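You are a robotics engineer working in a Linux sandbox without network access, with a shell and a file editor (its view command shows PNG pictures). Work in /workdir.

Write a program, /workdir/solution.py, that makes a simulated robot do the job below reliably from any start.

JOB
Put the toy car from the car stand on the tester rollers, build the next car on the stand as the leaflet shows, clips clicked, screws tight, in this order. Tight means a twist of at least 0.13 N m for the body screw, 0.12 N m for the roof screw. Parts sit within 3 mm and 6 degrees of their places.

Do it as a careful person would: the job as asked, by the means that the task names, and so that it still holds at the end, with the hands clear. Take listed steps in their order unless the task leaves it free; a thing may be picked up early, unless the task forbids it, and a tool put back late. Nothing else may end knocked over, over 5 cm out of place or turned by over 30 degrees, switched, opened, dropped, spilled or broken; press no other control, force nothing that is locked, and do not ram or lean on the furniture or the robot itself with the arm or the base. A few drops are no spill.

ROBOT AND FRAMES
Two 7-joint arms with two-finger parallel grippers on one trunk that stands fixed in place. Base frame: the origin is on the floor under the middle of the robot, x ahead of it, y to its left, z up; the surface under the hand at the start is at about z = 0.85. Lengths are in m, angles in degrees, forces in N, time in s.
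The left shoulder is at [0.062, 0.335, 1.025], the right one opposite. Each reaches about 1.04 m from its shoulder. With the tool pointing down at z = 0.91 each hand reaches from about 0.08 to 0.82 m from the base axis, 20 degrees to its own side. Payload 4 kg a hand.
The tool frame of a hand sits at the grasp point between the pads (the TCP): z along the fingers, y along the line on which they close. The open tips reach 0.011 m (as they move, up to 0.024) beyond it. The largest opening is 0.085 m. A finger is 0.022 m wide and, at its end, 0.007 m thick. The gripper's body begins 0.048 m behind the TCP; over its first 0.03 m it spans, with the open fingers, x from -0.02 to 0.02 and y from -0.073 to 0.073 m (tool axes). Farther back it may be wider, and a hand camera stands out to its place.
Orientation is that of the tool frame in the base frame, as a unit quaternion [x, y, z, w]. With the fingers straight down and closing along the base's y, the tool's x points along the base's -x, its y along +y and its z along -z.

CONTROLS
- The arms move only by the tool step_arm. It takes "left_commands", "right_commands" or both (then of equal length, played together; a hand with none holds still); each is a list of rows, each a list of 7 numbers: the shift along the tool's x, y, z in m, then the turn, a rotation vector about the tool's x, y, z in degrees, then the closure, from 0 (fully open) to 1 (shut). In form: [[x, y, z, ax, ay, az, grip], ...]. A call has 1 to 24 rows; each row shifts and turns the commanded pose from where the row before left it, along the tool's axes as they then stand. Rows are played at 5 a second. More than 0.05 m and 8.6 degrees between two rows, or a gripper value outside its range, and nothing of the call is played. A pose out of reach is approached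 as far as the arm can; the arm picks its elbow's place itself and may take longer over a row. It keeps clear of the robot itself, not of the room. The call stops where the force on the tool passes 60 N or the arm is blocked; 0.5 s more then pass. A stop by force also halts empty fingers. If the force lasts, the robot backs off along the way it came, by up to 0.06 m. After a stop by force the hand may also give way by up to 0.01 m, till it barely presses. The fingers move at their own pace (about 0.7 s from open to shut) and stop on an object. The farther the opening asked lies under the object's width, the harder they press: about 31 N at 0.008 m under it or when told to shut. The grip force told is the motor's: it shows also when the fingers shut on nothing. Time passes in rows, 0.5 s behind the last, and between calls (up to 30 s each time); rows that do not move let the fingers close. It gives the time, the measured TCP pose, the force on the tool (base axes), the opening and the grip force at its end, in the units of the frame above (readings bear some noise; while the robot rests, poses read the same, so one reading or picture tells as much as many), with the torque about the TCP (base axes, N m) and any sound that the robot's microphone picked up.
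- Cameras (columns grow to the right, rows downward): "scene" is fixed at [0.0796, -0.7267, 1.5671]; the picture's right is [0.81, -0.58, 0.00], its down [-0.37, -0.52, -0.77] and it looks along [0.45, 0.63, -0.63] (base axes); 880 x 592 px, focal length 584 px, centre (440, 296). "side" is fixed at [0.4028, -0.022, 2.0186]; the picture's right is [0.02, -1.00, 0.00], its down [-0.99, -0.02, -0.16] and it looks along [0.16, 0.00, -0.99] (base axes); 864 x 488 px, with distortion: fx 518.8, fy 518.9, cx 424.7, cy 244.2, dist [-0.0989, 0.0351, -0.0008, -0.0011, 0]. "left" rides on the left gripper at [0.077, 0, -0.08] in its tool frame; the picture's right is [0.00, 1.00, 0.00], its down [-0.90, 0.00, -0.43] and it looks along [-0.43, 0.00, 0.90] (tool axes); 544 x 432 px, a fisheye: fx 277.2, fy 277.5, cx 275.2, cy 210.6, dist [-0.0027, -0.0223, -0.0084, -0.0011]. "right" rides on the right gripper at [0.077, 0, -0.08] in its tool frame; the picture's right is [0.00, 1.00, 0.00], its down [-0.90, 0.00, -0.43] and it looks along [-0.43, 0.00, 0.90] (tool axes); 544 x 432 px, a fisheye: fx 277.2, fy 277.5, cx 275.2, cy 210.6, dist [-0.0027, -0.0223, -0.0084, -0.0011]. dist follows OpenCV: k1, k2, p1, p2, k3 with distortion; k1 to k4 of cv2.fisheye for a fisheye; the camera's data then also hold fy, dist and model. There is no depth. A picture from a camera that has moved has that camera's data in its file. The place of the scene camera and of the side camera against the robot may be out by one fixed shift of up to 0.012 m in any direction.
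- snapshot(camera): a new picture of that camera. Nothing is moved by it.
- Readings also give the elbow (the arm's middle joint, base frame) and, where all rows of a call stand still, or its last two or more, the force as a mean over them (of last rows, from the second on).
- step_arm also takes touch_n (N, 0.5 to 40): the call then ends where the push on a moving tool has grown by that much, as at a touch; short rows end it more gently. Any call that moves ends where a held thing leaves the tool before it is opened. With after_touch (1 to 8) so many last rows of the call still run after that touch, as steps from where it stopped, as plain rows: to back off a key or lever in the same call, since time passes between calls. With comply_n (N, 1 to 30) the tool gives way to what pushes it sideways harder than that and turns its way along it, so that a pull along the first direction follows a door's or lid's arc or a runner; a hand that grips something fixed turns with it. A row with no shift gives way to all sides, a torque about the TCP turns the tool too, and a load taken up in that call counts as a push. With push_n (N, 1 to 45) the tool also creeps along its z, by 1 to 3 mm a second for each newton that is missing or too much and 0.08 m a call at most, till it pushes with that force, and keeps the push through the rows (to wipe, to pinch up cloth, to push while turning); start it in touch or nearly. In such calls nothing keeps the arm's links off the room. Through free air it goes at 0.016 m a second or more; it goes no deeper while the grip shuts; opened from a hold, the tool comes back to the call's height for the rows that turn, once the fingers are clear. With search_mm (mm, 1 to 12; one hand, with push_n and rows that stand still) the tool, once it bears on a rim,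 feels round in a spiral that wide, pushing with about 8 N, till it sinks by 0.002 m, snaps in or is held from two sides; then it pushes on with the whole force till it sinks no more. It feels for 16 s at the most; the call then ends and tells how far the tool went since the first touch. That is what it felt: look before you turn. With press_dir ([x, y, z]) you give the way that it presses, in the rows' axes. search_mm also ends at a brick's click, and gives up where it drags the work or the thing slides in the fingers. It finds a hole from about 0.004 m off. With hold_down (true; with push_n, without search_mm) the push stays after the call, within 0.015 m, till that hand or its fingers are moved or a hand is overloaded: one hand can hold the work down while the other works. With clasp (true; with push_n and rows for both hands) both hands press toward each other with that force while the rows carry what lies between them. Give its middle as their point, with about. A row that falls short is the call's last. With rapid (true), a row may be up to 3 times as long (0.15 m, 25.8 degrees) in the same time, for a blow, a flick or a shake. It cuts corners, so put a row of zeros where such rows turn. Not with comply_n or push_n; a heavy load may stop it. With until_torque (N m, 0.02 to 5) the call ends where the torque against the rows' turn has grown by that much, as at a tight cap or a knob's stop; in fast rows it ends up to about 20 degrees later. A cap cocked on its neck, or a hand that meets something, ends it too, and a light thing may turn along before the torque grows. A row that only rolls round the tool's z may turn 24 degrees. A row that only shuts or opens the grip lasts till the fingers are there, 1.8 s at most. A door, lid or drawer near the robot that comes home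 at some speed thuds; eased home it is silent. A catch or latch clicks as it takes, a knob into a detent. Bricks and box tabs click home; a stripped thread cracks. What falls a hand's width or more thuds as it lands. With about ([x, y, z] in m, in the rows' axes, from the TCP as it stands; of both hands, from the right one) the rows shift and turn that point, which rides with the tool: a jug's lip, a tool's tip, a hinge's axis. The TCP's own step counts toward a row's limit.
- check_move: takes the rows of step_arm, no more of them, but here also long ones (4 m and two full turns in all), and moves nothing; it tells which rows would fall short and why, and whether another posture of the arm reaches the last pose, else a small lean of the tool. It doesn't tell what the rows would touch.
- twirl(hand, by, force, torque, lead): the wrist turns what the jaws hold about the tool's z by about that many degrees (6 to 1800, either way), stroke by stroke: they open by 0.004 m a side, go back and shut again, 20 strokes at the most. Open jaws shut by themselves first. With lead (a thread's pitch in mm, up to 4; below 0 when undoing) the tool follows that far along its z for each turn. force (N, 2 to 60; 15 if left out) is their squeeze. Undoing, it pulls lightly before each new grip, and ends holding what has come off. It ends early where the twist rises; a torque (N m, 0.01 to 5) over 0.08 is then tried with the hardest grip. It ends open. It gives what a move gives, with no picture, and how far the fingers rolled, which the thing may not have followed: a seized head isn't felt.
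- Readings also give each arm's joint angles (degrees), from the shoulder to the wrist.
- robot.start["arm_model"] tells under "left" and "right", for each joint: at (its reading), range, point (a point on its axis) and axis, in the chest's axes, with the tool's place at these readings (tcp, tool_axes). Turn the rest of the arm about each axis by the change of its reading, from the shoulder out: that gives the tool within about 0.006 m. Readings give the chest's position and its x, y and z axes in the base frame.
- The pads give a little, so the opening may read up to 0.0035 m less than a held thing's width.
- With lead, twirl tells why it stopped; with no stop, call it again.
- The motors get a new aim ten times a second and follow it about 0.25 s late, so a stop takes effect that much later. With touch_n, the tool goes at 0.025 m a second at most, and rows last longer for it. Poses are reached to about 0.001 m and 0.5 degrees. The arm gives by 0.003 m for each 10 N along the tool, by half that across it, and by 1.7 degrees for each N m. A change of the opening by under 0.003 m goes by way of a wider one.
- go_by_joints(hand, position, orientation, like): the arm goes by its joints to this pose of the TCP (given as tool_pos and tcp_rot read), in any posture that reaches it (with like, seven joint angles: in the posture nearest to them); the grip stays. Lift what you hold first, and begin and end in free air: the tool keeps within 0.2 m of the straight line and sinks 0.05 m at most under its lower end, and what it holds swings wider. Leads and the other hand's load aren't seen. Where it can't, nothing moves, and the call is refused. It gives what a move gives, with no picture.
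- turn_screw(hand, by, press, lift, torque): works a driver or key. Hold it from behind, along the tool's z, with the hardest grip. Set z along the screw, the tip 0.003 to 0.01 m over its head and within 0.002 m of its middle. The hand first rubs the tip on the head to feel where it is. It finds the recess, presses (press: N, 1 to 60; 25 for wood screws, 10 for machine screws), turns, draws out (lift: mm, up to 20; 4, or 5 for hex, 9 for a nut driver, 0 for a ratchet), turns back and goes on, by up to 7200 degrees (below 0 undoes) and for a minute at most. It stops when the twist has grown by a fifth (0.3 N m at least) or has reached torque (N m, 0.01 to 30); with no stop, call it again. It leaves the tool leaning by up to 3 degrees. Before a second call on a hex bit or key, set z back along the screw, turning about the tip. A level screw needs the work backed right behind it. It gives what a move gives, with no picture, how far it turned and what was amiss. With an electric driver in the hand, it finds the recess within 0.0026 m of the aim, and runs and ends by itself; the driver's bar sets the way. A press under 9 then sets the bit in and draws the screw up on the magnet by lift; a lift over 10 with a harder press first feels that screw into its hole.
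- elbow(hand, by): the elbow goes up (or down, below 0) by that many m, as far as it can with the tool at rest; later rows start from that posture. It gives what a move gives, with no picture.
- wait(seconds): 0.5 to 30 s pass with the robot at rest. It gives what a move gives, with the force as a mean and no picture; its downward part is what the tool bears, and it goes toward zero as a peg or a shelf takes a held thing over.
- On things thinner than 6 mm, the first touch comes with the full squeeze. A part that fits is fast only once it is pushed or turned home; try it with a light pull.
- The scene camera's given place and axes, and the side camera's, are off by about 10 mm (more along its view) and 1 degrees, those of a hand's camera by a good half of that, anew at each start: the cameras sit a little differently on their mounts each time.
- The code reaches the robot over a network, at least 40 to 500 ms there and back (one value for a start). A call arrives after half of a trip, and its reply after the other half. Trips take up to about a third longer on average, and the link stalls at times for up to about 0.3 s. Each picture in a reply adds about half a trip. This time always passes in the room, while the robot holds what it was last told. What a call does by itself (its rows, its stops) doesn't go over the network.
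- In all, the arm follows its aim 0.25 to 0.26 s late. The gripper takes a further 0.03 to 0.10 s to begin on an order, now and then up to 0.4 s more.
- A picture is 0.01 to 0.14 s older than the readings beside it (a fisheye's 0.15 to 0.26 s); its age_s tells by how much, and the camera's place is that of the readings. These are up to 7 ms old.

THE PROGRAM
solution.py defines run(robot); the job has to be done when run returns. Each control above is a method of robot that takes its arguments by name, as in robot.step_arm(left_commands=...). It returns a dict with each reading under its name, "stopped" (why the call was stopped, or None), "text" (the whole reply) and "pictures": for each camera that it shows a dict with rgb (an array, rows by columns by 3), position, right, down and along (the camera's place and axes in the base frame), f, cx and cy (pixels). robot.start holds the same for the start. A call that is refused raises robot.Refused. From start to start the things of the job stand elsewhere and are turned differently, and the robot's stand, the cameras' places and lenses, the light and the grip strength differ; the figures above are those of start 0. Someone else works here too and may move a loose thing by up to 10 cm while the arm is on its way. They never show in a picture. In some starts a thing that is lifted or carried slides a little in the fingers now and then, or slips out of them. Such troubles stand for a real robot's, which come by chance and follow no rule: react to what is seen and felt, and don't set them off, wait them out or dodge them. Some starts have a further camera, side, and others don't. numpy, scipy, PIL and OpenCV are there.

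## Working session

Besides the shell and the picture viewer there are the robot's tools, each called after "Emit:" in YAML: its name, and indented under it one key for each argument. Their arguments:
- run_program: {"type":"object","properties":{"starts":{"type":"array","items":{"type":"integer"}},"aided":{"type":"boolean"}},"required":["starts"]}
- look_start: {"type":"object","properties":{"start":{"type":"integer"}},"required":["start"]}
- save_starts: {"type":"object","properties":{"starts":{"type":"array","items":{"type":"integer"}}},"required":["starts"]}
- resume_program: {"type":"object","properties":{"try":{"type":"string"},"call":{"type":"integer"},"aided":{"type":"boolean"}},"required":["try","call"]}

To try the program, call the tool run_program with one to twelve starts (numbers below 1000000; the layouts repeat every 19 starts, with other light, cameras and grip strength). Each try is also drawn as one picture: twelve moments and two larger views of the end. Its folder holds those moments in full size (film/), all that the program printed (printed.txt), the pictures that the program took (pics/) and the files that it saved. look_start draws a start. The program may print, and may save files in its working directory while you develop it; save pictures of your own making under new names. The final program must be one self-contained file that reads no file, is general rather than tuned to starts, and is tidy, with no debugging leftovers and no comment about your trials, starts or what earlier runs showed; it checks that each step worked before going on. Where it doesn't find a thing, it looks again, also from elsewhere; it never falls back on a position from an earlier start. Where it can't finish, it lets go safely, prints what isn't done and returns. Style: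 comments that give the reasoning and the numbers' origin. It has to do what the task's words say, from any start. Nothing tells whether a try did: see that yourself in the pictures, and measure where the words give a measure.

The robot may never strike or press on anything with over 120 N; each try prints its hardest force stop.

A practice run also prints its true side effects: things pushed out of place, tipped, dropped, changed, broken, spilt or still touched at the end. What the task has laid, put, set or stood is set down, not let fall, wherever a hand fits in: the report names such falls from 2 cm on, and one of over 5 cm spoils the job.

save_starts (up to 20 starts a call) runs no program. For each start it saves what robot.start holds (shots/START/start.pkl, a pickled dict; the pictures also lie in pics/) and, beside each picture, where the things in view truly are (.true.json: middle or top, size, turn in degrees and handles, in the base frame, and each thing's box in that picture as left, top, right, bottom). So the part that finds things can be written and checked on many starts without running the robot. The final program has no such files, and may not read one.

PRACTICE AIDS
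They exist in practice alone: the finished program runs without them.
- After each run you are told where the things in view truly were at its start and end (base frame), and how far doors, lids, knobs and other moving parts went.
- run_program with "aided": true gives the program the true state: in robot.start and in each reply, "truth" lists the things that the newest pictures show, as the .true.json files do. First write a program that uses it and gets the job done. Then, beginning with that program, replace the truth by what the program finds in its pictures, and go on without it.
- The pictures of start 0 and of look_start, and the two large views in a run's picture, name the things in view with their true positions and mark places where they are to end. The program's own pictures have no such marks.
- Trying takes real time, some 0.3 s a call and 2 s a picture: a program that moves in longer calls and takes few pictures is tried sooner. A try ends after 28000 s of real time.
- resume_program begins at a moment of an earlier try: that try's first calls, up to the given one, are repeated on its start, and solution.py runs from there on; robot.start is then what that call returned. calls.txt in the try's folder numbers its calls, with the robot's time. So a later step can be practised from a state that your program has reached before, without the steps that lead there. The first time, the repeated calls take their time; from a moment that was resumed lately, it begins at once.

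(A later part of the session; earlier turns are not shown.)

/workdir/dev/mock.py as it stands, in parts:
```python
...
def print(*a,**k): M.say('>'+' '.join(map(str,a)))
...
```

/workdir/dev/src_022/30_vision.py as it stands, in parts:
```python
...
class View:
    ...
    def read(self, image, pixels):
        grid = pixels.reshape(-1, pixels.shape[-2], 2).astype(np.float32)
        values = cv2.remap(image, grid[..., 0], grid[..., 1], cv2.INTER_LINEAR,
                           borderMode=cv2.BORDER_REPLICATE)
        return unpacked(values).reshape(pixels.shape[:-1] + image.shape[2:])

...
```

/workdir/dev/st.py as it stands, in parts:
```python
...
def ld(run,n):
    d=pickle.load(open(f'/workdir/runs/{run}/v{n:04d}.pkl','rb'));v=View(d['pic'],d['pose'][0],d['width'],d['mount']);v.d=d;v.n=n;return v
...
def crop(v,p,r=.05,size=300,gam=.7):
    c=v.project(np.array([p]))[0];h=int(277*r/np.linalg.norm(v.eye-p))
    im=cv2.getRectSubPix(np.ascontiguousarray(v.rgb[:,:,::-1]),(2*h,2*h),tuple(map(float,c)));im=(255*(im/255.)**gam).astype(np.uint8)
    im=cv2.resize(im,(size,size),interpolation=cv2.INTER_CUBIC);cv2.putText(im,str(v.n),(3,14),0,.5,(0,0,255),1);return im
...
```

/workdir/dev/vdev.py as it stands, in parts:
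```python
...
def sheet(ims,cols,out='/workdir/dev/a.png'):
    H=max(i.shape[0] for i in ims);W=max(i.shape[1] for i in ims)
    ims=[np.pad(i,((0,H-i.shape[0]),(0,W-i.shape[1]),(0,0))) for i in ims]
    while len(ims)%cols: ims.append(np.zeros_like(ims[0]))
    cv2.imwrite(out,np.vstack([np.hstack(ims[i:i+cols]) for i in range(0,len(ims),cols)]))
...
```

```bash
cd /workdir && awk '/^#645 /{f=1} f' runs/022_start66/log.txt | sed -E 's/ +/ /g; s/ J \[[^]]*\]//' | grep -v "snap$" | cut -c1-420 | head -14; echo ...; grep -E "twirl|TROUBLE it did not get" runs/022_start66/log.txt | sed -E 's/ +/ /g; s/ J \[[^]]*\]//; s/\{[^}]*\}//' | cut -c1-260 | awk 'NR<=12 || NR%25==0'; grep -c twirl runs/022_start66/log.txt; echo; grep -h twirl runs/022_start67/log.txt runs/022_start72/log.txt| sed -E 's/ +/ /g; s/ J \[[^]]*\]//; s/\{[^}]*\}//' | cut -c1-330; for s in runs/02[02]_*; do echo -n "$(grep -c twirl $s/log.txt) "; done
```

```text
#645 1608s l {'until_torque': 0.08} [675.3 197.3 957.5] y-161.8 [ 0.3 -0.3] F [0.3, 0.6, -0.2] Tz 0.09 w 14.6 13.5 stopped in row 6 (left hand): the torque grew by the amount asked; the commanded pose is now the measured one
#646 1608s l [675.3 197. 957.7] y-161.9 [ 0.4 -0.3] F [-0.2, -0.5, -0.9] Tz 0.0 w 20.2 0.0 
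#647 1612s l [674. 195.7 957.6] y-78.1 [ 0.2 -0.1] F [-0.7, -0.1, -0.7] Tz 0.02 w 20.2 0.1 
#648 1619s l twirl {'by': 90, 'force': 15, 'torque': 0.17, 'lead': 0.7} [674.5 196.3 957.3] y-168.0 [0.1 0.1] F [0.3, -1.0, 0.5] Tz -0.02 w 22.4 0.1 fingers rolled: 90.0 strokes: 2
#649 1622s l [674. 197.1 956.4] y-78.6 [-0.1 -0.2] F [-0.2, 0.8, 0.6] Tz 0.01 w 22.4 0.0 
#650 1631s l twirl {'by': 90, 'force': 15, 'torque': 0.17, 'lead': 0.7} [674.9 196.4 956.3] y-168.4 [ 0. -0.] F [-0.4, -0.5, -0.1] Tz 0.0 w 22.4 0.0 fingers rolled: 90.0 strokes: 2
#651 1634s l [673.2 196.8 956.1] y-78.2 [-0.3 -0. ] F [1.1, 0.9, 0.6] Tz 0.0 w 22.4 0.0 
#652 1642s l twirl {'by': 90, 'force': 15, 'torque': 0.17, 'lead': 0.7} [673. 196.5 956.1] y-167.8 [-0.2 -0.4] F [1.0, -0.4, -0.3] Tz -0.01 w 22.4 0.0 fingers rolled: 90.0 strokes: 2
#653 1645s l [674.5 196.6 956.8] y-78.4 [0.1 0.3] F [-0.8, 0.6, 0.3] Tz -0.02 w 22.4 0.0 
#654 1652s l twirl {'by': 90, 'force': 15, 'torque': 0.17, 'lead': 0.7} [674.7 197.6 956.5] y-168.4 [0.2 0.1] F [-0.7, 0.3, -0.1] Tz 0.0 w 22.4 0.0 fingers rolled: 90.0 strokes: 2
#655 1656s l [673.9 197. 956.9] y-78.2 [-0.2 0.1] F [0.4, 0.4, 0.5] Tz -0.03 w 22.4 0.1 
#656 1663s l twirl {'by': 90, 'force': 15, 'torque': 0.17, 'lead': 0.7} [673.7 197. 957. ] y-168.1 [-0. 0.1] F [-0.3, 0.2, 0.6] Tz 0.02 w 22.4 0.0 fingers rolled: 90.0 strokes: 2
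#657 1666s l [674.8 196.7 957.5] y-78.2 [ 0. -0.] F [-0.4, -0.4, -0.2] Tz 0.0 w 22.4 0.1 
#658 1682s l twirl {'by': 90, 'force': 15, 'torque': 0.17, 'lead': 0.7} [675.9 197.5 957.1] y-138.1 [-0.2 -0.2] F [0.2, 0.1, -0.4] Tz 0.04 w 22.4 0.1 fingers rolled: 90.0 strokes: 3
...
#648 1619s l twirl  [674.5 196.3 957.3] y-168.0 [0.1 0.1] F [0.3, -1.0, 0.5] Tz -0.02 w 22.4 0.1 fingers rolled: 90.0 strokes: 2
#650 1631s l twirl  [674.9 196.4 956.3] y-168.4 [ 0. -0.] F [-0.4, -0.5, -0.1] Tz 0.0 w 22.4 0.0 fingers rolled: 90.0 strokes: 2
#652 1642s l twirl  [673. 196.5 956.1] y-167.8 [-0.2 -0.4] F [1.0, -0.4, -0.3] Tz -0.01 w 22.4 0.0 fingers rolled: 90.0 strokes: 2
#654 1652s l twirl  [674.7 197.6 956.5] y-168.4 [0.2 0.1] F [-0.7, 0.3, -0.1] Tz 0.0 w 22.4 0.0 fingers rolled: 90.0 strokes: 2
#656 1663s l twirl  [673.7 197. 957. ] y-168.1 [-0. 0.1] F [-0.3, 0.2, 0.6] Tz 0.02 w 22.4 0.0 fingers rolled: 90.0 strokes: 2
#658 1682s l twirl  [675.9 197.5 957.1] y-138.1 [-0.2 -0.2] F [0.2, 0.1, -0.4] Tz 0.04 w 22.4 0.1 fingers rolled: 90.0 strokes: 3
#660 1692s l twirl  [674.4 196.9 957.3] y-168.1 [-0. 0.1] F [1.4, -0.2, -0.1] Tz 0.01 w 22.4 0.0 heard: pop fingers rolled: 90.0 strokes: 2
#662 1704s l twirl  [674.8 196.3 957.1] y-168.3 [0.1 0.1] F [0.2, -0.3, -0.3] Tz -0.02 w 22.4 0.1 fingers rolled: 90.0 strokes: 2
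 TROUBLE it did not get tight
#681 1757s l twirl  [676.3 198.4 956.9] y-169.9 [-0.2 -0.1] F [0.0, 0.4, 0.0] Tz 0.0 w 22.3 0.0 fingers rolled: 90.0 strokes: 2
#683 1775s l twirl  [675.7 197.6 956.4] y174.3 [0.4 0.2] F [0.4, 0.6, 0.0] Tz 0.0 w 22.3 0.0 fingers rolled: 90.0 strokes: 3
#685 1786s l twirl  [675.9 197.6 956.3] y-169.6 [ 0.2 -0.1] F [0.2, 0.5, -0.5] Tz 0.0 w 22.3 0.0 fingers rolled: 90.0 strokes: 2
#711 1943s l twirl  [675.4 196.4 956.8] y-169.8 [ 0. -0.1] F [1.0, -0.2, 0.7] Tz 0.0 w 22.3 0.1 fingers rolled: 90.0 strokes: 2
#761 2247s l twirl  [675.7 197.7 957.7] y-169.7 [ 0.1 -0.1] F [-0.5, -0.3, 0.5] Tz -0.03 w 22.5 0.0 fingers rolled: 90.0 strokes: 2
#825 2610s l twirl  [675.9 196.8 956.4] y-170.5 [0.2 0. ] F [0.8, 0.4, -0.1] Tz -0.01 w 22.5 0.0 fingers rolled: 90.0 strokes: 2
#888 2930s l twirl  [676.6 196.7 956.4] y-170.1 [-0.1 0.3] F [-0.2, -0.1, -0.3] Tz -0.02 w 22.4 0.1 fingers rolled: 90.0 strokes: 2
#938 3236s l twirl  [677.5 197.2 958.1] y-169.8 [ 0. -0.2] F [-0.3, -0.7, -0.4] Tz 0.02 w 22.4 0.1 fingers rolled: 90.0 strokes: 2
#1001 3563s l twirl  [675.9 197.5 957.4] y-169.3 [ 0. -0.2] F [1.0, 0.0, 0.0] Tz 0.0 w 22.5 0.0 fingers rolled: 90.0 strokes: 3
#1051 3870s l twirl  [676.4 197.4 956.6] y-170.2 [ 0.2 -0.2] F [0.6, -0.1, 0.2] Tz 0.05 w 22.2 0.0 fingers rolled: 90.0 strokes: 2
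#1117 4249s l twirl  [676.7 195.6 957.1] y-171.2 [-0. 0.2] F [1.0, -0.5, 0.0] Tz 0.0 w 22.5 0.0 fingers rolled: 90.0 strokes: 2
#1167 4582s l twirl  [678. 196.8 956.8] y-171.2 [0.1 0.2] F [0.3, 0.2, 0.2] Tz 0.01 w 22.5 0.0 fingers rolled: 90.0 strokes: 2
#1232 4919s l twirl  [676.3 196.3 956.5] y-171.7 [ 0. -0.2] F [-0.1, -0.2, 1.2] Tz -0.05 w 22.2 0.1 fingers rolled: 90.0 strokes: 2
#1282 5264s l twirl  [676.4 197.1 956.6] y-142.1 [ 0.4 -0.1] F [0.8, 0.1, -0.5] Tz -0.01 w 22.3 0.0 fingers rolled: 90.0 strokes: 3
#1346 5640s l twirl  [676.4 197.3 957.9] y-170.8 [-0.2 -0. ] F [-0.3, -0.2, -0.2] Tz 0.03 w 22.4 0.1 fingers rolled: 90.0 strokes: 2
311

#389 966s l twirl  [619.3 268.2 956.9] y-117.4 [0.2 0.3] F [0.7, 0.2, -0.7] Tz 0.01 w 22.3 0.0 fingers rolled: 10.0 strokes: 2 stopped: the twist at the wrist rose to the torque asked for
#457 1185s l twirl  [678.5 341.9 957.3] y-122.1 [-0.3 -0.3] F [0.3, 0.2, -0.1] Tz 0.0 w 22.5 0.0 fingers rolled: 30.0 strokes: 2 stopped: the twist at the wrist rose to the torque asked for
#535 1420s l twirl  [653.8 310.8 972.6] y-77.7 [ 0. -0.2] F [-0.2, -0.6, -0.6] Tz 0.01 w 22.5 0.1 fingers rolled: 11.0 strokes: 2 stopped: the twist at the wrist rose to the torque asked for
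#622 1803s l twirl  [570.9 169. 956.7] y-125.5 [0.1 0.1] F [0.1, -0.4, -0.2] Tz 0.0 w 22.4 0.0 fingers rolled: 10.0 strokes: 2 stopped: the twist at the wrist rose to the torque asked for
#666 1984s l twirl  [627.4 246.3 957.3] y-94.6 [-0. -0.2] F [0.4, 0.8, 0.0] Tz 0.03 w 21.9 0.2 fingers rolled: 11.0 strokes: 2 stopped: the twist at the wrist rose to the torque asked for
#737 2223s l twirl  [603.8 212. 973.2] y-72.4 [-0. -0.4] F [-0.1, -0.7, 1.0] Tz 0.01 w 22.4 0.0 fingers rolled: 12.0 strokes: 2 stopped: the twist at the wrist rose to the torque asked for
0 1 3 3 3 3 3 0 311 3 2 1 2 3 3 2 
```

```bash
cd /workdir && awk '/^== rear body screw/{f=1} /^== roof/{f=0} f' runs/022_start73/log.txt | sed -E 's/ +/ /g; s/ J \[[^]]*\]//' | grep -B7 "did not close" | grep "^#" | cut -c1-200 | head -24; echo; awk '/^== front body screw/{f=1} /^== rear/{f=0} f' runs/022_start70/log.txt | grep -E "^(==|  (STUDY|PLAN|TROUBLE|DROP|PRESS))" | sed -E 's/ +/ /g' | cut -c1-200;  echo; awk '/^== motor/{f=1} /^== front axle/{f=0} f' runs/022_start69/log.txt runs/022_start73/log.txt | grep -E "^(==|  (STUDY|PLAN|TROUBLE|DROP|PRESS))" | sed -E 's/ +/ /g; s/from \[[^]]*\]//' | cut -c1-170
```

```text
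#612 1558s r [278.2 79.2 892.3] y-103.8 [ 0. -0.] F [0.1, 0.2, -0.2] Tz 0.02 w 23.3 0.1 
#613 1560s r [279.2 78.5 892.2] y-103.2 [ 0. -0.] F [1.3, -0.8, -0.9] Tz 0.01 w 23.3 0.0 
#614 1562s r {'touch_n': 5} [279.5 78.7 885.7] y-103.2 [ 0.1 -0.1] F [-0.1, -0.9, 1.9] Tz -0.02 w 23.3 0.1 TOUCH
#615 1563s r [279.4 78.7 886.8] y-103.2 [ 0. -0.] F [-0.3, -0.6, 0.3] Tz -0.02 w 23.3 0.1 
#616 1564s r [279.5 79.4 888. ] y-103.2 [ 0.2 -0. ] F [0.2, 1.5, 3.0] Tz 0.02 w 0.1 33.3 
#617 1565s r [279.4 79.3 886.9] y-103.2 [ 0.2 -0. ] F [0.0, 0.7, -0.1] Tz 0.0 w 23.0 0.1 
#656 1668s r [278.6 76.6 894.5] y-102.3 [1.4 0.1] F [-0.1, 0.3, 0.1] Tz 0.0 w 23.0 0.1 
#657 1670s r [278.7 77.7 893.4] y-102.5 [ 1.6 -0. ] F [0.1, -0.9, -0.4] Tz 0.0 w 23.0 0.1 
#658 1673s r [279.7 76.5 892.6] y-102.6 [1.5 0.3] F [-0.1, -0.3, -0.7] Tz 0.01 w 23.0 0.1 
#659 1674s r {'touch_n': 5} [278.8 77.1 885.3] y-102.6 [1.5 0.2] F [-2.0, -0.9, 3.1] Tz -0.05 w 23.0 0.2 
#660 1675s r [278.9 78. 888.3] y-102.5 [1.6 0.1] F [-0.4, -1.7, 8.7] Tz 0.0 w 0.0 32.6 
#661 1677s r [278.9 77.9 888.5] y-102.5 [1.4 0.3] F [-0.4, 0.0, -0.4] Tz 0.05 w 22.8 0.1 
#720 1824s l [673.9 275.1 898.6] y175.1 [-30.3 1.2] F [0.4, 0.1, 0.9] Tz 0.01 w 23.6 0.1 
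#721 1827s l [673.6 275.7 898.1] y175.1 [-30.3 1.2] F [1.3, 1.1, 1.0] Tz 0.0 w 23.6 0.1 
#722 1829s l [675.2 275.8 899.9] y175.0 [-30.5 0.7] F [-0.9, -0.5, 0.0] Tz 0.02 w 23.6 0.1 
#723 1831s l {'touch_n': 5} [675.5 276. 881. ] y175.0 [-30.4 0.9] F [-0.8, -0.3, -0.4] Tz -0.02 w 23.6 0.1 
#724 1833s l [675.7 276.8 883.9] y175.0 [-30.5 0.7] F [-0.6, 1.0, 4.4] Tz 0.0 w 0.0 33.0 
#725 1834s l [675.6 276.8 884.2] y175.0 [-30.4 0.9] F [0.1, 0.3, -0.5] Tz 0.02 w 22.8 0.1 

== front body screw at #608 1613s real 2706
 STUDY front body screw 0.73 [383.1 -34. 853.6] y0.7 from [0.2 0.2 0.6] y-0.1 n2 <true-est [-0.1 -0. 0.3] y22 t0>
 PLAN left g0 c3.5 final
 DROP front body screw share 0.73 low 78 at [585.1 220.9 927.4] y130.0 t0.3
 TROUBLE it slipped out of the fingers
 STUDY front body screw 0.00 [598.1 237.5 850. ] y135.3 from [0. 0. 0.] y0.0 n3 <true-est [-114. 8.8 -7.1] y54 t90>
 STUDY front body screw 0.66 [675.1 136.5 857.3] y178.1 t90.5 from [ 0.3 -0.1 0. ] y-11.6 t1.6 n3 <true-est [-0.2 -0.2 0.6] y11 t90>
 PLAN left g13 c15.7 RELAY [542.2 215.3 857.5] y-165.0 t90.0
 TROUBLE the fingers did not close on it
 STUDY front body screw 0.66 [686.7 138.3 857.7] y100.2 t91.5 from [-11.6 -1.8 0. ] y-78.0 t1.0 n3 <true-est [ 0.3 -0.6 0.7] y89 t90>
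 PLAN left g13 c15.7 RELAY [542.2 215.3 857.5] y-165.0 t90.0
 TROUBLE the fingers did not close on it
 STUDY front body screw 0.63 [723.2 143. 858. ] y-156.1 t92.7 from [ -1. -36.7 -1.2] y105.7 t2.2 n3 <true-est [ 0.3 -0.5 0.1] y-16 t90>
 PLAN left g10 c11.3 RELAY [542.2 215.3 857.5] y-135.0 t90.0
 STUDY front body screw 0.67 [541.5 215.9 857.2] y-121.8 t89.8 from [ 0.3 -0.4 -0.1] y13.6 t0.4 n3 <true-est [-0.3 -0.2 -0.2] y-13 t90>
 PLAN left g12 c11.5 RELAY [526.3 231.3 849.8] y150.0
 STUDY front body screw 0.65 [526.3 231.6 849.2] y-44.8 from [ 0. 0.2 -0.3] y165.3 n3 <true-est [ 0.2 -0.6 0.7] y180 t0>
 PLAN left g0 c3.5 final
 PRESS front body screw True [ 0.6 -0.4 0.1] 

== motor axle at #121 291s real 633
 STUDY motor axle 0.55 [ 488.9 -225.1 868.9] y-0.9  y-1.4 n2 <true-est [ 0.1 -3.9 6.1] y1 t0>
 PLAN left g5 c15.6 final
 DROP motor axle share 0.17 low 51 at [ 508.1 -175.2 914.4] y-5.1 t0.3
 TROUBLE it slipped out of the fingers
 STUDY motor axle 0.16 [ 509. -197.6 892.3] y178.5 t177.9  y-174.7 t177.9 n3 <true-est [-14.6 4.2 15.2] y163 t142>
 STUDY motor axle 0.65 [ 521.6 -213.6 880.5] y18.7 t143.2  y2.0 t2.1 n3 <true-est [ 0.2 -4. 5.4] y-38 t142>
 PLAN right g24 c23.9 RELAY [426.3 95.2 872.6] y0.0 t143.0
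 STUDY motor axle 0.62 [427.1 116.6 869.8] y6.0 t175.2  y0.4 t42.0 n3 <true-est [-0.2 -4.1 4.8] y-7 t176>
 PLAN left g24 c14.8 RELAY [426.3 115.2 872.6] y0.0 t143.0
 STUDY motor axle 0.62 [425.7 133.8 870. ] y29.8 t175.2  y-0.7 t41.8 n3 <true-est [ 0.1 -4. 5. ] y-30 t176>
 PLAN left g24 c14.7 RELAY [426.3 125.2 872.6] y0.0 t143.0
 STUDY motor axle 0.63 [425.4 143.1 869.9] y20.8 t175.1  y-0.8 t41.6 n3 <true-est [ 0.4 -3.7 5. ] y-21 t176>
 PLAN left g24 c14.7 RELAY [426.3 135.2 872.6] y0.0 t143.0
 STUDY motor axle 0.61 [425.7 153.9 870. ] y9.8 t174.7  y0.2 t42.1 n3 <true-est [ 0.2 -4.9 4.9] y-10 t176>
 PLAN left g24 c14.7 RELAY [426.3 145.2 872.6] y0.0 t143.0
 STUDY motor axle 0.62 [425.9 164.4 870.1] y15.9 t174.8  y-0.2 t42.0 n3 <true-est [ 0. -4.4 5.1] y-16 t176>
 PLAN left g24 c14.7 RELAY [426.3 155.2 872.6] y0.0 t143.0
 STUDY motor axle 0.62 [425.9 174.7 870.1] y32.3 t175.3  y-1.0 t41.4 n3 <true-est [-0.1 -4. 5.2] y-31 t176>
 PLAN left g24 c14.7 RELAY [426.3 165.2 872.6] y0.0 t143.0
== motor axle at #95 230s real 530
 STUDY motor axle 0.55 [ 438.8 -175.1 869.2] y-0.8  y-0.7 n2 <true-est [ 0.2 -3.9 5.8] y1 t0>
 PLAN left g1 c8.9 final
 DROP motor axle share 0.30 low 42 at [466.3 -50.3 904.8] y-10.2
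 TROUBLE it slipped out of the fingers
 STUDY motor axle 0.19 [462. -63. 865.2] y-90.0  y-77.9 n3 <true-est [15. -0. -1.3] y97 t150>
 STUDY motor axle 0.69 [465.3 -73.1 876.6] y6.4 t149.9  y-0.1 t2.1 n3 <true-est [ 0.1 -4.1 5.9] y1 t150>
 TROUBLE no hand can get at it
 STUDY motor axle 0.70 [465.3 -73.1 876.8] y9.5 t149.7  y0.9 t0.6 n3 <true-est [ 0.1 -4.2 6.2] y-3 t150>
 TROUBLE no hand can get at it
 STUDY motor axle 0.68 [465.4 -73. 876.9] y7.7 t149.9  y-0.1 t0.5 n3 <true-est [-0. -4.1 6.3] y-1 t150>
 TROUBLE no hand can get at it
 STUDY motor axle 0.70 [465.1 -73.3 876.7] y8.9 t149.8  y0.1 t0.3 n3 <true-est [ 0.2 -4.3 6. ] y-2 t150>
 TROUBLE no hand can get at it
 STUDY motor axle 0.69 [465.2 -73. 876.9] y9.7 t149.7  y0.0 n3 <true-est [ 0.1 -4.1 6.3] y-3 t150>
 TROUBLE no hand can get at it
 STUDY motor axle 0.70 [465.6 -72.9 876.8] y5.3 t149.8  y-0.6 t1.0 n3 <true-est [-0.1 -4. 6.1] y2 t150>
 PLAN right g25 c28.9 RELAY [386.3 145.2 872.6] y0.0 t143.0
 TROUBLE a finger came down on something
 STUDY motor axle 0.69 [465.1 -73.3 876.7] y8.1 t150.5  y0.6 t0.9 n3 <true-est [ 0.3 -4.1 5.9] y-1 t150>
 TROUBLE no hand can get at it
```

```bash
cd /workdir && python3 - <<'E'
exec(open('dev/st.py').read())
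run='022_start66';ns=sorted(int(f[-8:-4]) for f in glob.glob(f'runs/{run}/v*.pkl'));ns=[n for n in ns if n>=610]
ims=[]
for n in ns[:14]:
    v=ld(run,n);t=v.d['truth'];t=t['things'] if isinstance(t,dict) else t
    print(n,[(x['name'][:10],np.round(np.array(x['centre'])*1000,1).tolist(),x.get('yaw'),x.get('tilt')) for x in t if x['name'] in('body screw','body shell','chassis') and x['centre'][0]>.6])
    if len(ims)<4 and n>620: ims.append(crop(v,np.array([.655,.17,.92]),.1,380))
sheet(ims,4)
E
grep -E "heard" runs/022_start66/log.txt | grep -o "^#[0-9]*\|heard: [a-z, ]*" | paste -sd' ' | cut -c1-700; grep -l "heard: pop" runs/*/log.txt; awk '/^== body/{f=1} /^== front body/{f=0} f' runs/022_start66/log.txt | grep -E "^(  (STUDY|PLAN|TROUBLE|DROP|PRESS))" | sed -E 's/ +/ /g; s/from \[[^]]*\]//' | cut -c1-150; grep -n -i "pop\|strip\|screw" runs/022_start66/calls.txt | head -3; ls runs/022_start66 | grep -v pkl
```

```text
614 [('chassis', [637.0, 141.0, 902.0], -33.0, 0), ('body shell', [637.0, 141.0, 916.0], -32.0, 0), ('body screw', [672.0, 196.0, 957.0], 65.0, 2)]
626 [('chassis', [637.0, 143.0, 902.0], -34.0, 0), ('body shell', [637.0, 143.0, 916.0], -33.0, 0), ('body screw', [674.0, 197.0, 929.0], 66.0, 0)]
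665 [('chassis', [638.0, 144.0, 902.0], -35.0, 0), ('body shell', [639.0, 144.0, 916.0], -35.0, 0), ('body screw', [676.0, 197.0, 925.0], 33.0, 0)]
667 [('chassis', [638.0, 144.0, 902.0], -35.0, 0), ('body shell', [639.0, 144.0, 916.0], -35.0, 0), ('body screw', [676.0, 197.0, 925.0], 71.0, 0)]
670 [('chassis', [638.0, 144.0, 902.0], -35.0, 0), ('body shell', [639.0, 144.0, 916.0], -35.0, 0), ('body screw', [676.0, 197.0, 925.0], 88.0, 0)]
772 [('chassis', [638.0, 144.0, 902.0], -35.0, 0), ('body shell', [638.0, 144.0, 916.0], -35.0, 0), ('body screw', [676.0, 198.0, 925.0], 86.0, 0)]
774 [('chassis', [638.0, 144.0, 902.0], -35.0, 0), ('body shell', [638.0, 144.0, 916.0], -35.0, 0), ('body screw', [676.0, 198.0, 925.0], 86.0, 0)]
777 [('chassis', [638.0, 144.0, 902.0], -35.0, 0), ('body shell', [638.0, 144.0, 916.0], -35.0, 0), ('body screw', [676.0, 198.0, 925.0], 86.0, 0)]
870 [('chassis', [638.0, 144.0, 902.0], -35.0, 0), ('body shell', [638.0, 145.0, 916.0], -35.0, 0), ('body screw', [675.0, 198.0, 925.0], 52.0, 0)]
872 [('chassis', [638.0, 144.0, 902.0], -35.0, 0), ('body shell', [638.0, 145.0, 916.0], -35.0, 0), ('body screw', [675.0, 198.0, 925.0], 87.0, 0)]
875 [('chassis', [638.0, 144.0, 902.0], -35.0, 0), ('body shell', [638.0, 145.0, 916.0], -35.0, 0), ('body screw', [675.0, 198.0, 925.0], 87.0, 0)]
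975 [('chassis', [638.0, 144.0, 902.0], -35.0, 0), ('body shell', [639.0, 144.0, 916.0], -35.0, 0), ('body screw', [676.0, 197.0, 925.0], 39.0, 0)]
977 [('chassis', [638.0, 144.0, 902.0], -35.0, 0), ('body shell', [639.0, 144.0, 916.0], -35.0, 0), ('body screw', [676.0, 197.0, 925.0], 81.0, 0)]
980 [('chassis', [638.0, 144.0, 902.0], -35.0, 0), ('body shell', [639.0, 144.0, 916.0], -35.0, 0), ('body screw', [676.0, 197.0, 925.0], 84.0, 0)]
#142 heard: snap  heard: snap #164 heard: snap  heard: snap #208 heard: snap  heard: snap #257 heard: snap  heard: snap #297 heard: snap  heard: snap #320 heard: snap  heard: snap #660 heard: pop fingers rolled
runs/021_start65/log.txt
runs/022_start66/log.txt
runs/022_start71/log.txt
 STUDY body 0.59 [ 491. -365.6 854.4] y-0.3  y-0.3 n2 <true-est [0. 0.6 0.1] y0 t0>
 PLAN right g0 c1.4 final
 DROP body share 0.46 low 36 at [463.7 -92. 888.2] y-16.7 t1.8
 TROUBLE it slipped out of the fingers
 STUDY body 0.37 [475.5 -56.5 870.8] y162.6 t15.6  y-178.9 t15.6 n3 <true-est [-0.1 34.1 1.8] y178 t14>
 PLAN left g0 c1.8 final
 PRESS body False [-0.2 1.5 21.2] 
 PRESS body False [ 0.1 1.2 21.3] 
 PRESS body False [-0.3 -0.3 19.3] 
 PRESS body False [ 0.8 -0.3 23.5] 
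 PRESS body False [-2. 0.2 19.2] 
 PRESS body False [-0.8 -0.9 19.2] 
 PRESS body False [ 2.8 0.7 23.5] 
 PRESS body False [ 0.5 -2. 19.6] 
 PRESS body False [ 1.7 0.1 19.5] 
 PRESS body False [-2.3 -1.7 19.2] 
 PRESS body False [ 1.1 2.6 22.6] 
 PRESS body False [-2.1 1.7 21.9] 
 PRESS body False [ 2. -1. 20.3] 
 PRESS body False [-1.3 -2.7 19.8] 
 TROUBLE it did not go in
 STUDY body 0.62 [466.2 -88.8 867.6] y-18.1 t13.8  y-179.9 t4.4 n3 <true-est [-0.3 0.9 0.7] y-1 t14>
 PLAN right g0 c0.9 final
 PRESS body True [-0.3 0. 0. ] 
calls.txt
film
film.png
log.txt
pics
printed.txt
solution.py
```

View /workdir/dev/a.png

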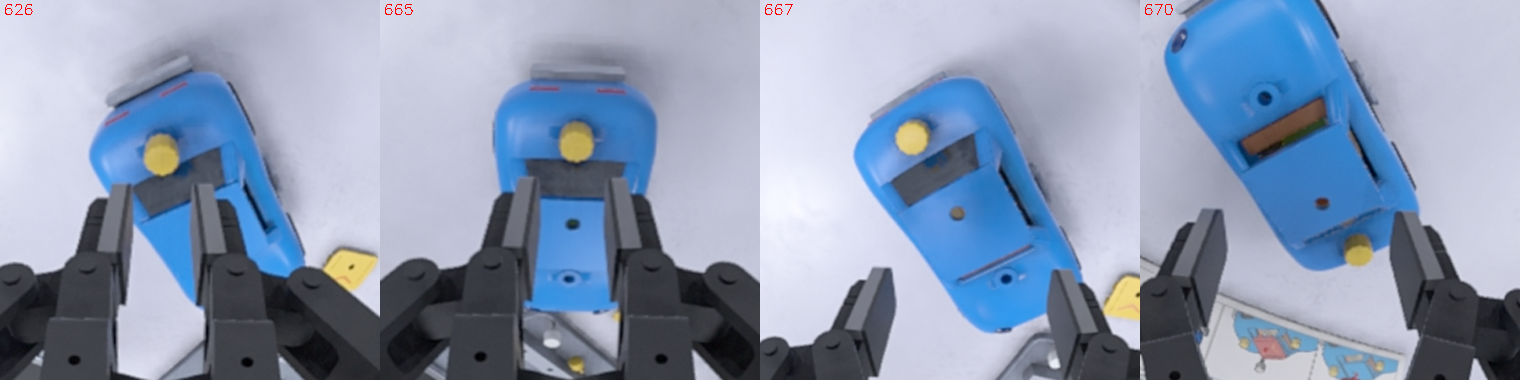

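```bash
cd /workdir && for r in 021_start65 022_start71; do grep -B3 -A1 "heard: pop" runs/$r/log.txt | sed -E 's/ +/ /g; s/ J \[[^]]*\]//' | cut -c1-250; echo; done; grep -h "until_torque" runs/02[02]_*/log.txt | grep stopped | sed -E 's/ +/ /g; s/ J \[[^]]*\]//' | grep -o "Tz [-0-9.]* w [0-9.]* [0-9.]*" | paste -sd'|'; grep -E "^#6(4[89]|5|60)" runs/022_start66/calls.txt | cut -c1-200 | head -3; sed -n 646,650p runs/022_start66/calls.txt | cut -c1-200; grep -h twirl runs/020_*/log.txt runs/022_start7*/log.txt runs/022_start6[789]/log.txt runs/019_*/log.txt | grep -o "fingers rolled: [0-9.]* strokes: [0-9]*\( stopped\)\?" | sed 's/fingers rolled: //; s/ strokes: /\//; s/ stopped/S/' | paste -sd' '
```

```text
#91 256s r [789.3 248.2 936.7] y-150.2 [ 26. -45.2] F [1.3, 0.0, -0.5] Tz -0.03 w 75.2 0.1 
#92 259s r [789.1 247.6 935.7] y-150.2 [ 26. -45.2] F [0.5, 0.0, 0.4] Tz -0.02 w 75.2 0.1 
#93 261s r {'touch_n': 5} [789.1 247.5 921.2] y-150.2 [ 26. -45.2] F [0.1, 0.0, 0.8] Tz 0.0 w 75.2 0.1 
#94 263s r [788.7 247.8 921.6] y-150.2 [ 26.1 -45.4] F [0.2, -0.3, -0.7] Tz 0.0 w 56.1 34.6 heard: pop
 ROUTE old car lift 55 low [55, 44, 39, 59, 71, 74, 74, 74, 74]

#521 1234s r [639.6 294.9 986.4] y-122.7 [ 38.2 -24.3] F [0.3, 0.5, -0.5] Tz -0.06 w 51.5 42.6 <true-est [ 0.3 1.6 -3.4] y1 t2> 
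#522 1237s r [640.1 295.9 988.1] y-122.1 [ 38. -24.] F [-0.5, -0.2, -0.6] Tz -0.03 w 51.5 42.8 <true-est [-0.3 1.6 -3.1] y0 t2> 
#523 1242s r {'touch_n': 8} [639.9 295.4 956.5] y-122.1 [ 38. -24.] F [-0.7, -0.1, 2.5] Tz -0.01 w 51.5 42.8 <true-est [-0.7 0.7 -2.5] y0 t0> 
#524 1244s r {'touch_n': 8} [639.9 296. 956.5] y-122.1 [ 38.1 -24.1] F [-0.1, -0.1, 1.0] Tz -0.03 w 51.5 42.4 <true-est [ 0.4 0.7 -2.5] y0 t0> heard: pop TOUCH
 PRESS body True [-0.2 0.5 2.6] heard: pop
#525 1245s r [639.8 295.9 956. ] y-122.2 [ 38. -23.8] F [0.9, 0.2, -0.2] Tz 0.0 w 57.5 0.1 

Tz 0.03 w 15.1 6.6|Tz -0.02 w 14.7 8.3|Tz -0.05 w 14.7 7.0|Tz -0.05 w 14.8 8.4|Tz 0.0 w 14.4 9.0|Tz 0.0 w 14.9 9.0|Tz -0.02 w 14.8 8.4|Tz -0.07 w 14.6 10.1|Tz -0.04 w 14.3 11.2|Tz 0.0 w 14.8 11.7|Tz -0.01 w 14.9 8.6|Tz 0.0 w 14.7 8.8|Tz -0.08 w 14.9 10.6|Tz -0.02 w 14.2 10.0|Tz 0.02 w 14.4 9.6|Tz -0.06 w 14.9 9.2|Tz 0.09 w 14.6 13.5|Tz -0.02 w 19.9 0.0|Tz 0.01 w 14.3 13.5|Tz 0.11 w 14.3 13.3|Tz -0.02 w 14.7 13.3|Tz 0.05 w 14.8 13.3|Tz -0.02 w 14.3 12.9|Tz 0.11 w 14.4 12.9|Tz -0.06 w 14.5 13.5|Tz -0.03 w 14.5 13.1|Tz -0.05 w 14.9 13.0|Tz 0.02 w 14.8 10.3|Tz -0.03 w 14.8 11.5|Tz 0.01 w 14.3 12.3|Tz -0.01 w 15.0 12.1|Tz -0.04 w 14.3 12.9|Tz -0.02 w 15.0 8.2|Tz 0.0 w 14.8 10.6|Tz -0.02 w 14.9 9.8|Tz -0.01 w 14.5 11.5|Tz -0.04 w 14.5 12.5|Tz -0.07 w 14.5 12.4|Tz 0.01 w 14.6 10.8|Tz -0.04 w 15.0 9.3
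646 1608.5 s step_arm
647 1611.7 s step_arm
648 1619.3 s twirl
649 1622.5 s step_arm
650 1630.7 s twirl
10.0/2S 11.0/2S 12.0/2S 11.0/2S 11.0/2S 18.0/2S 11.0/2S 11.0/2S 12.0/2S 12.0/2S 30.0/2S 34.0/2S 12.0/2S 10.0/2S 11.0/2S 18.0/2S 25.0/2S 27.0/2S 11.0/2S 11.0/2S 12.0/2S 10.0/2S 11.0/2S 12.0/2S 11.0/2S 11.0/2S 10.0/2S 30.0/2S 11.0/2S 11.0/2S 11.0/2S 10.0/2S 10.0/2S 11.0/2S 12.0/2S
```

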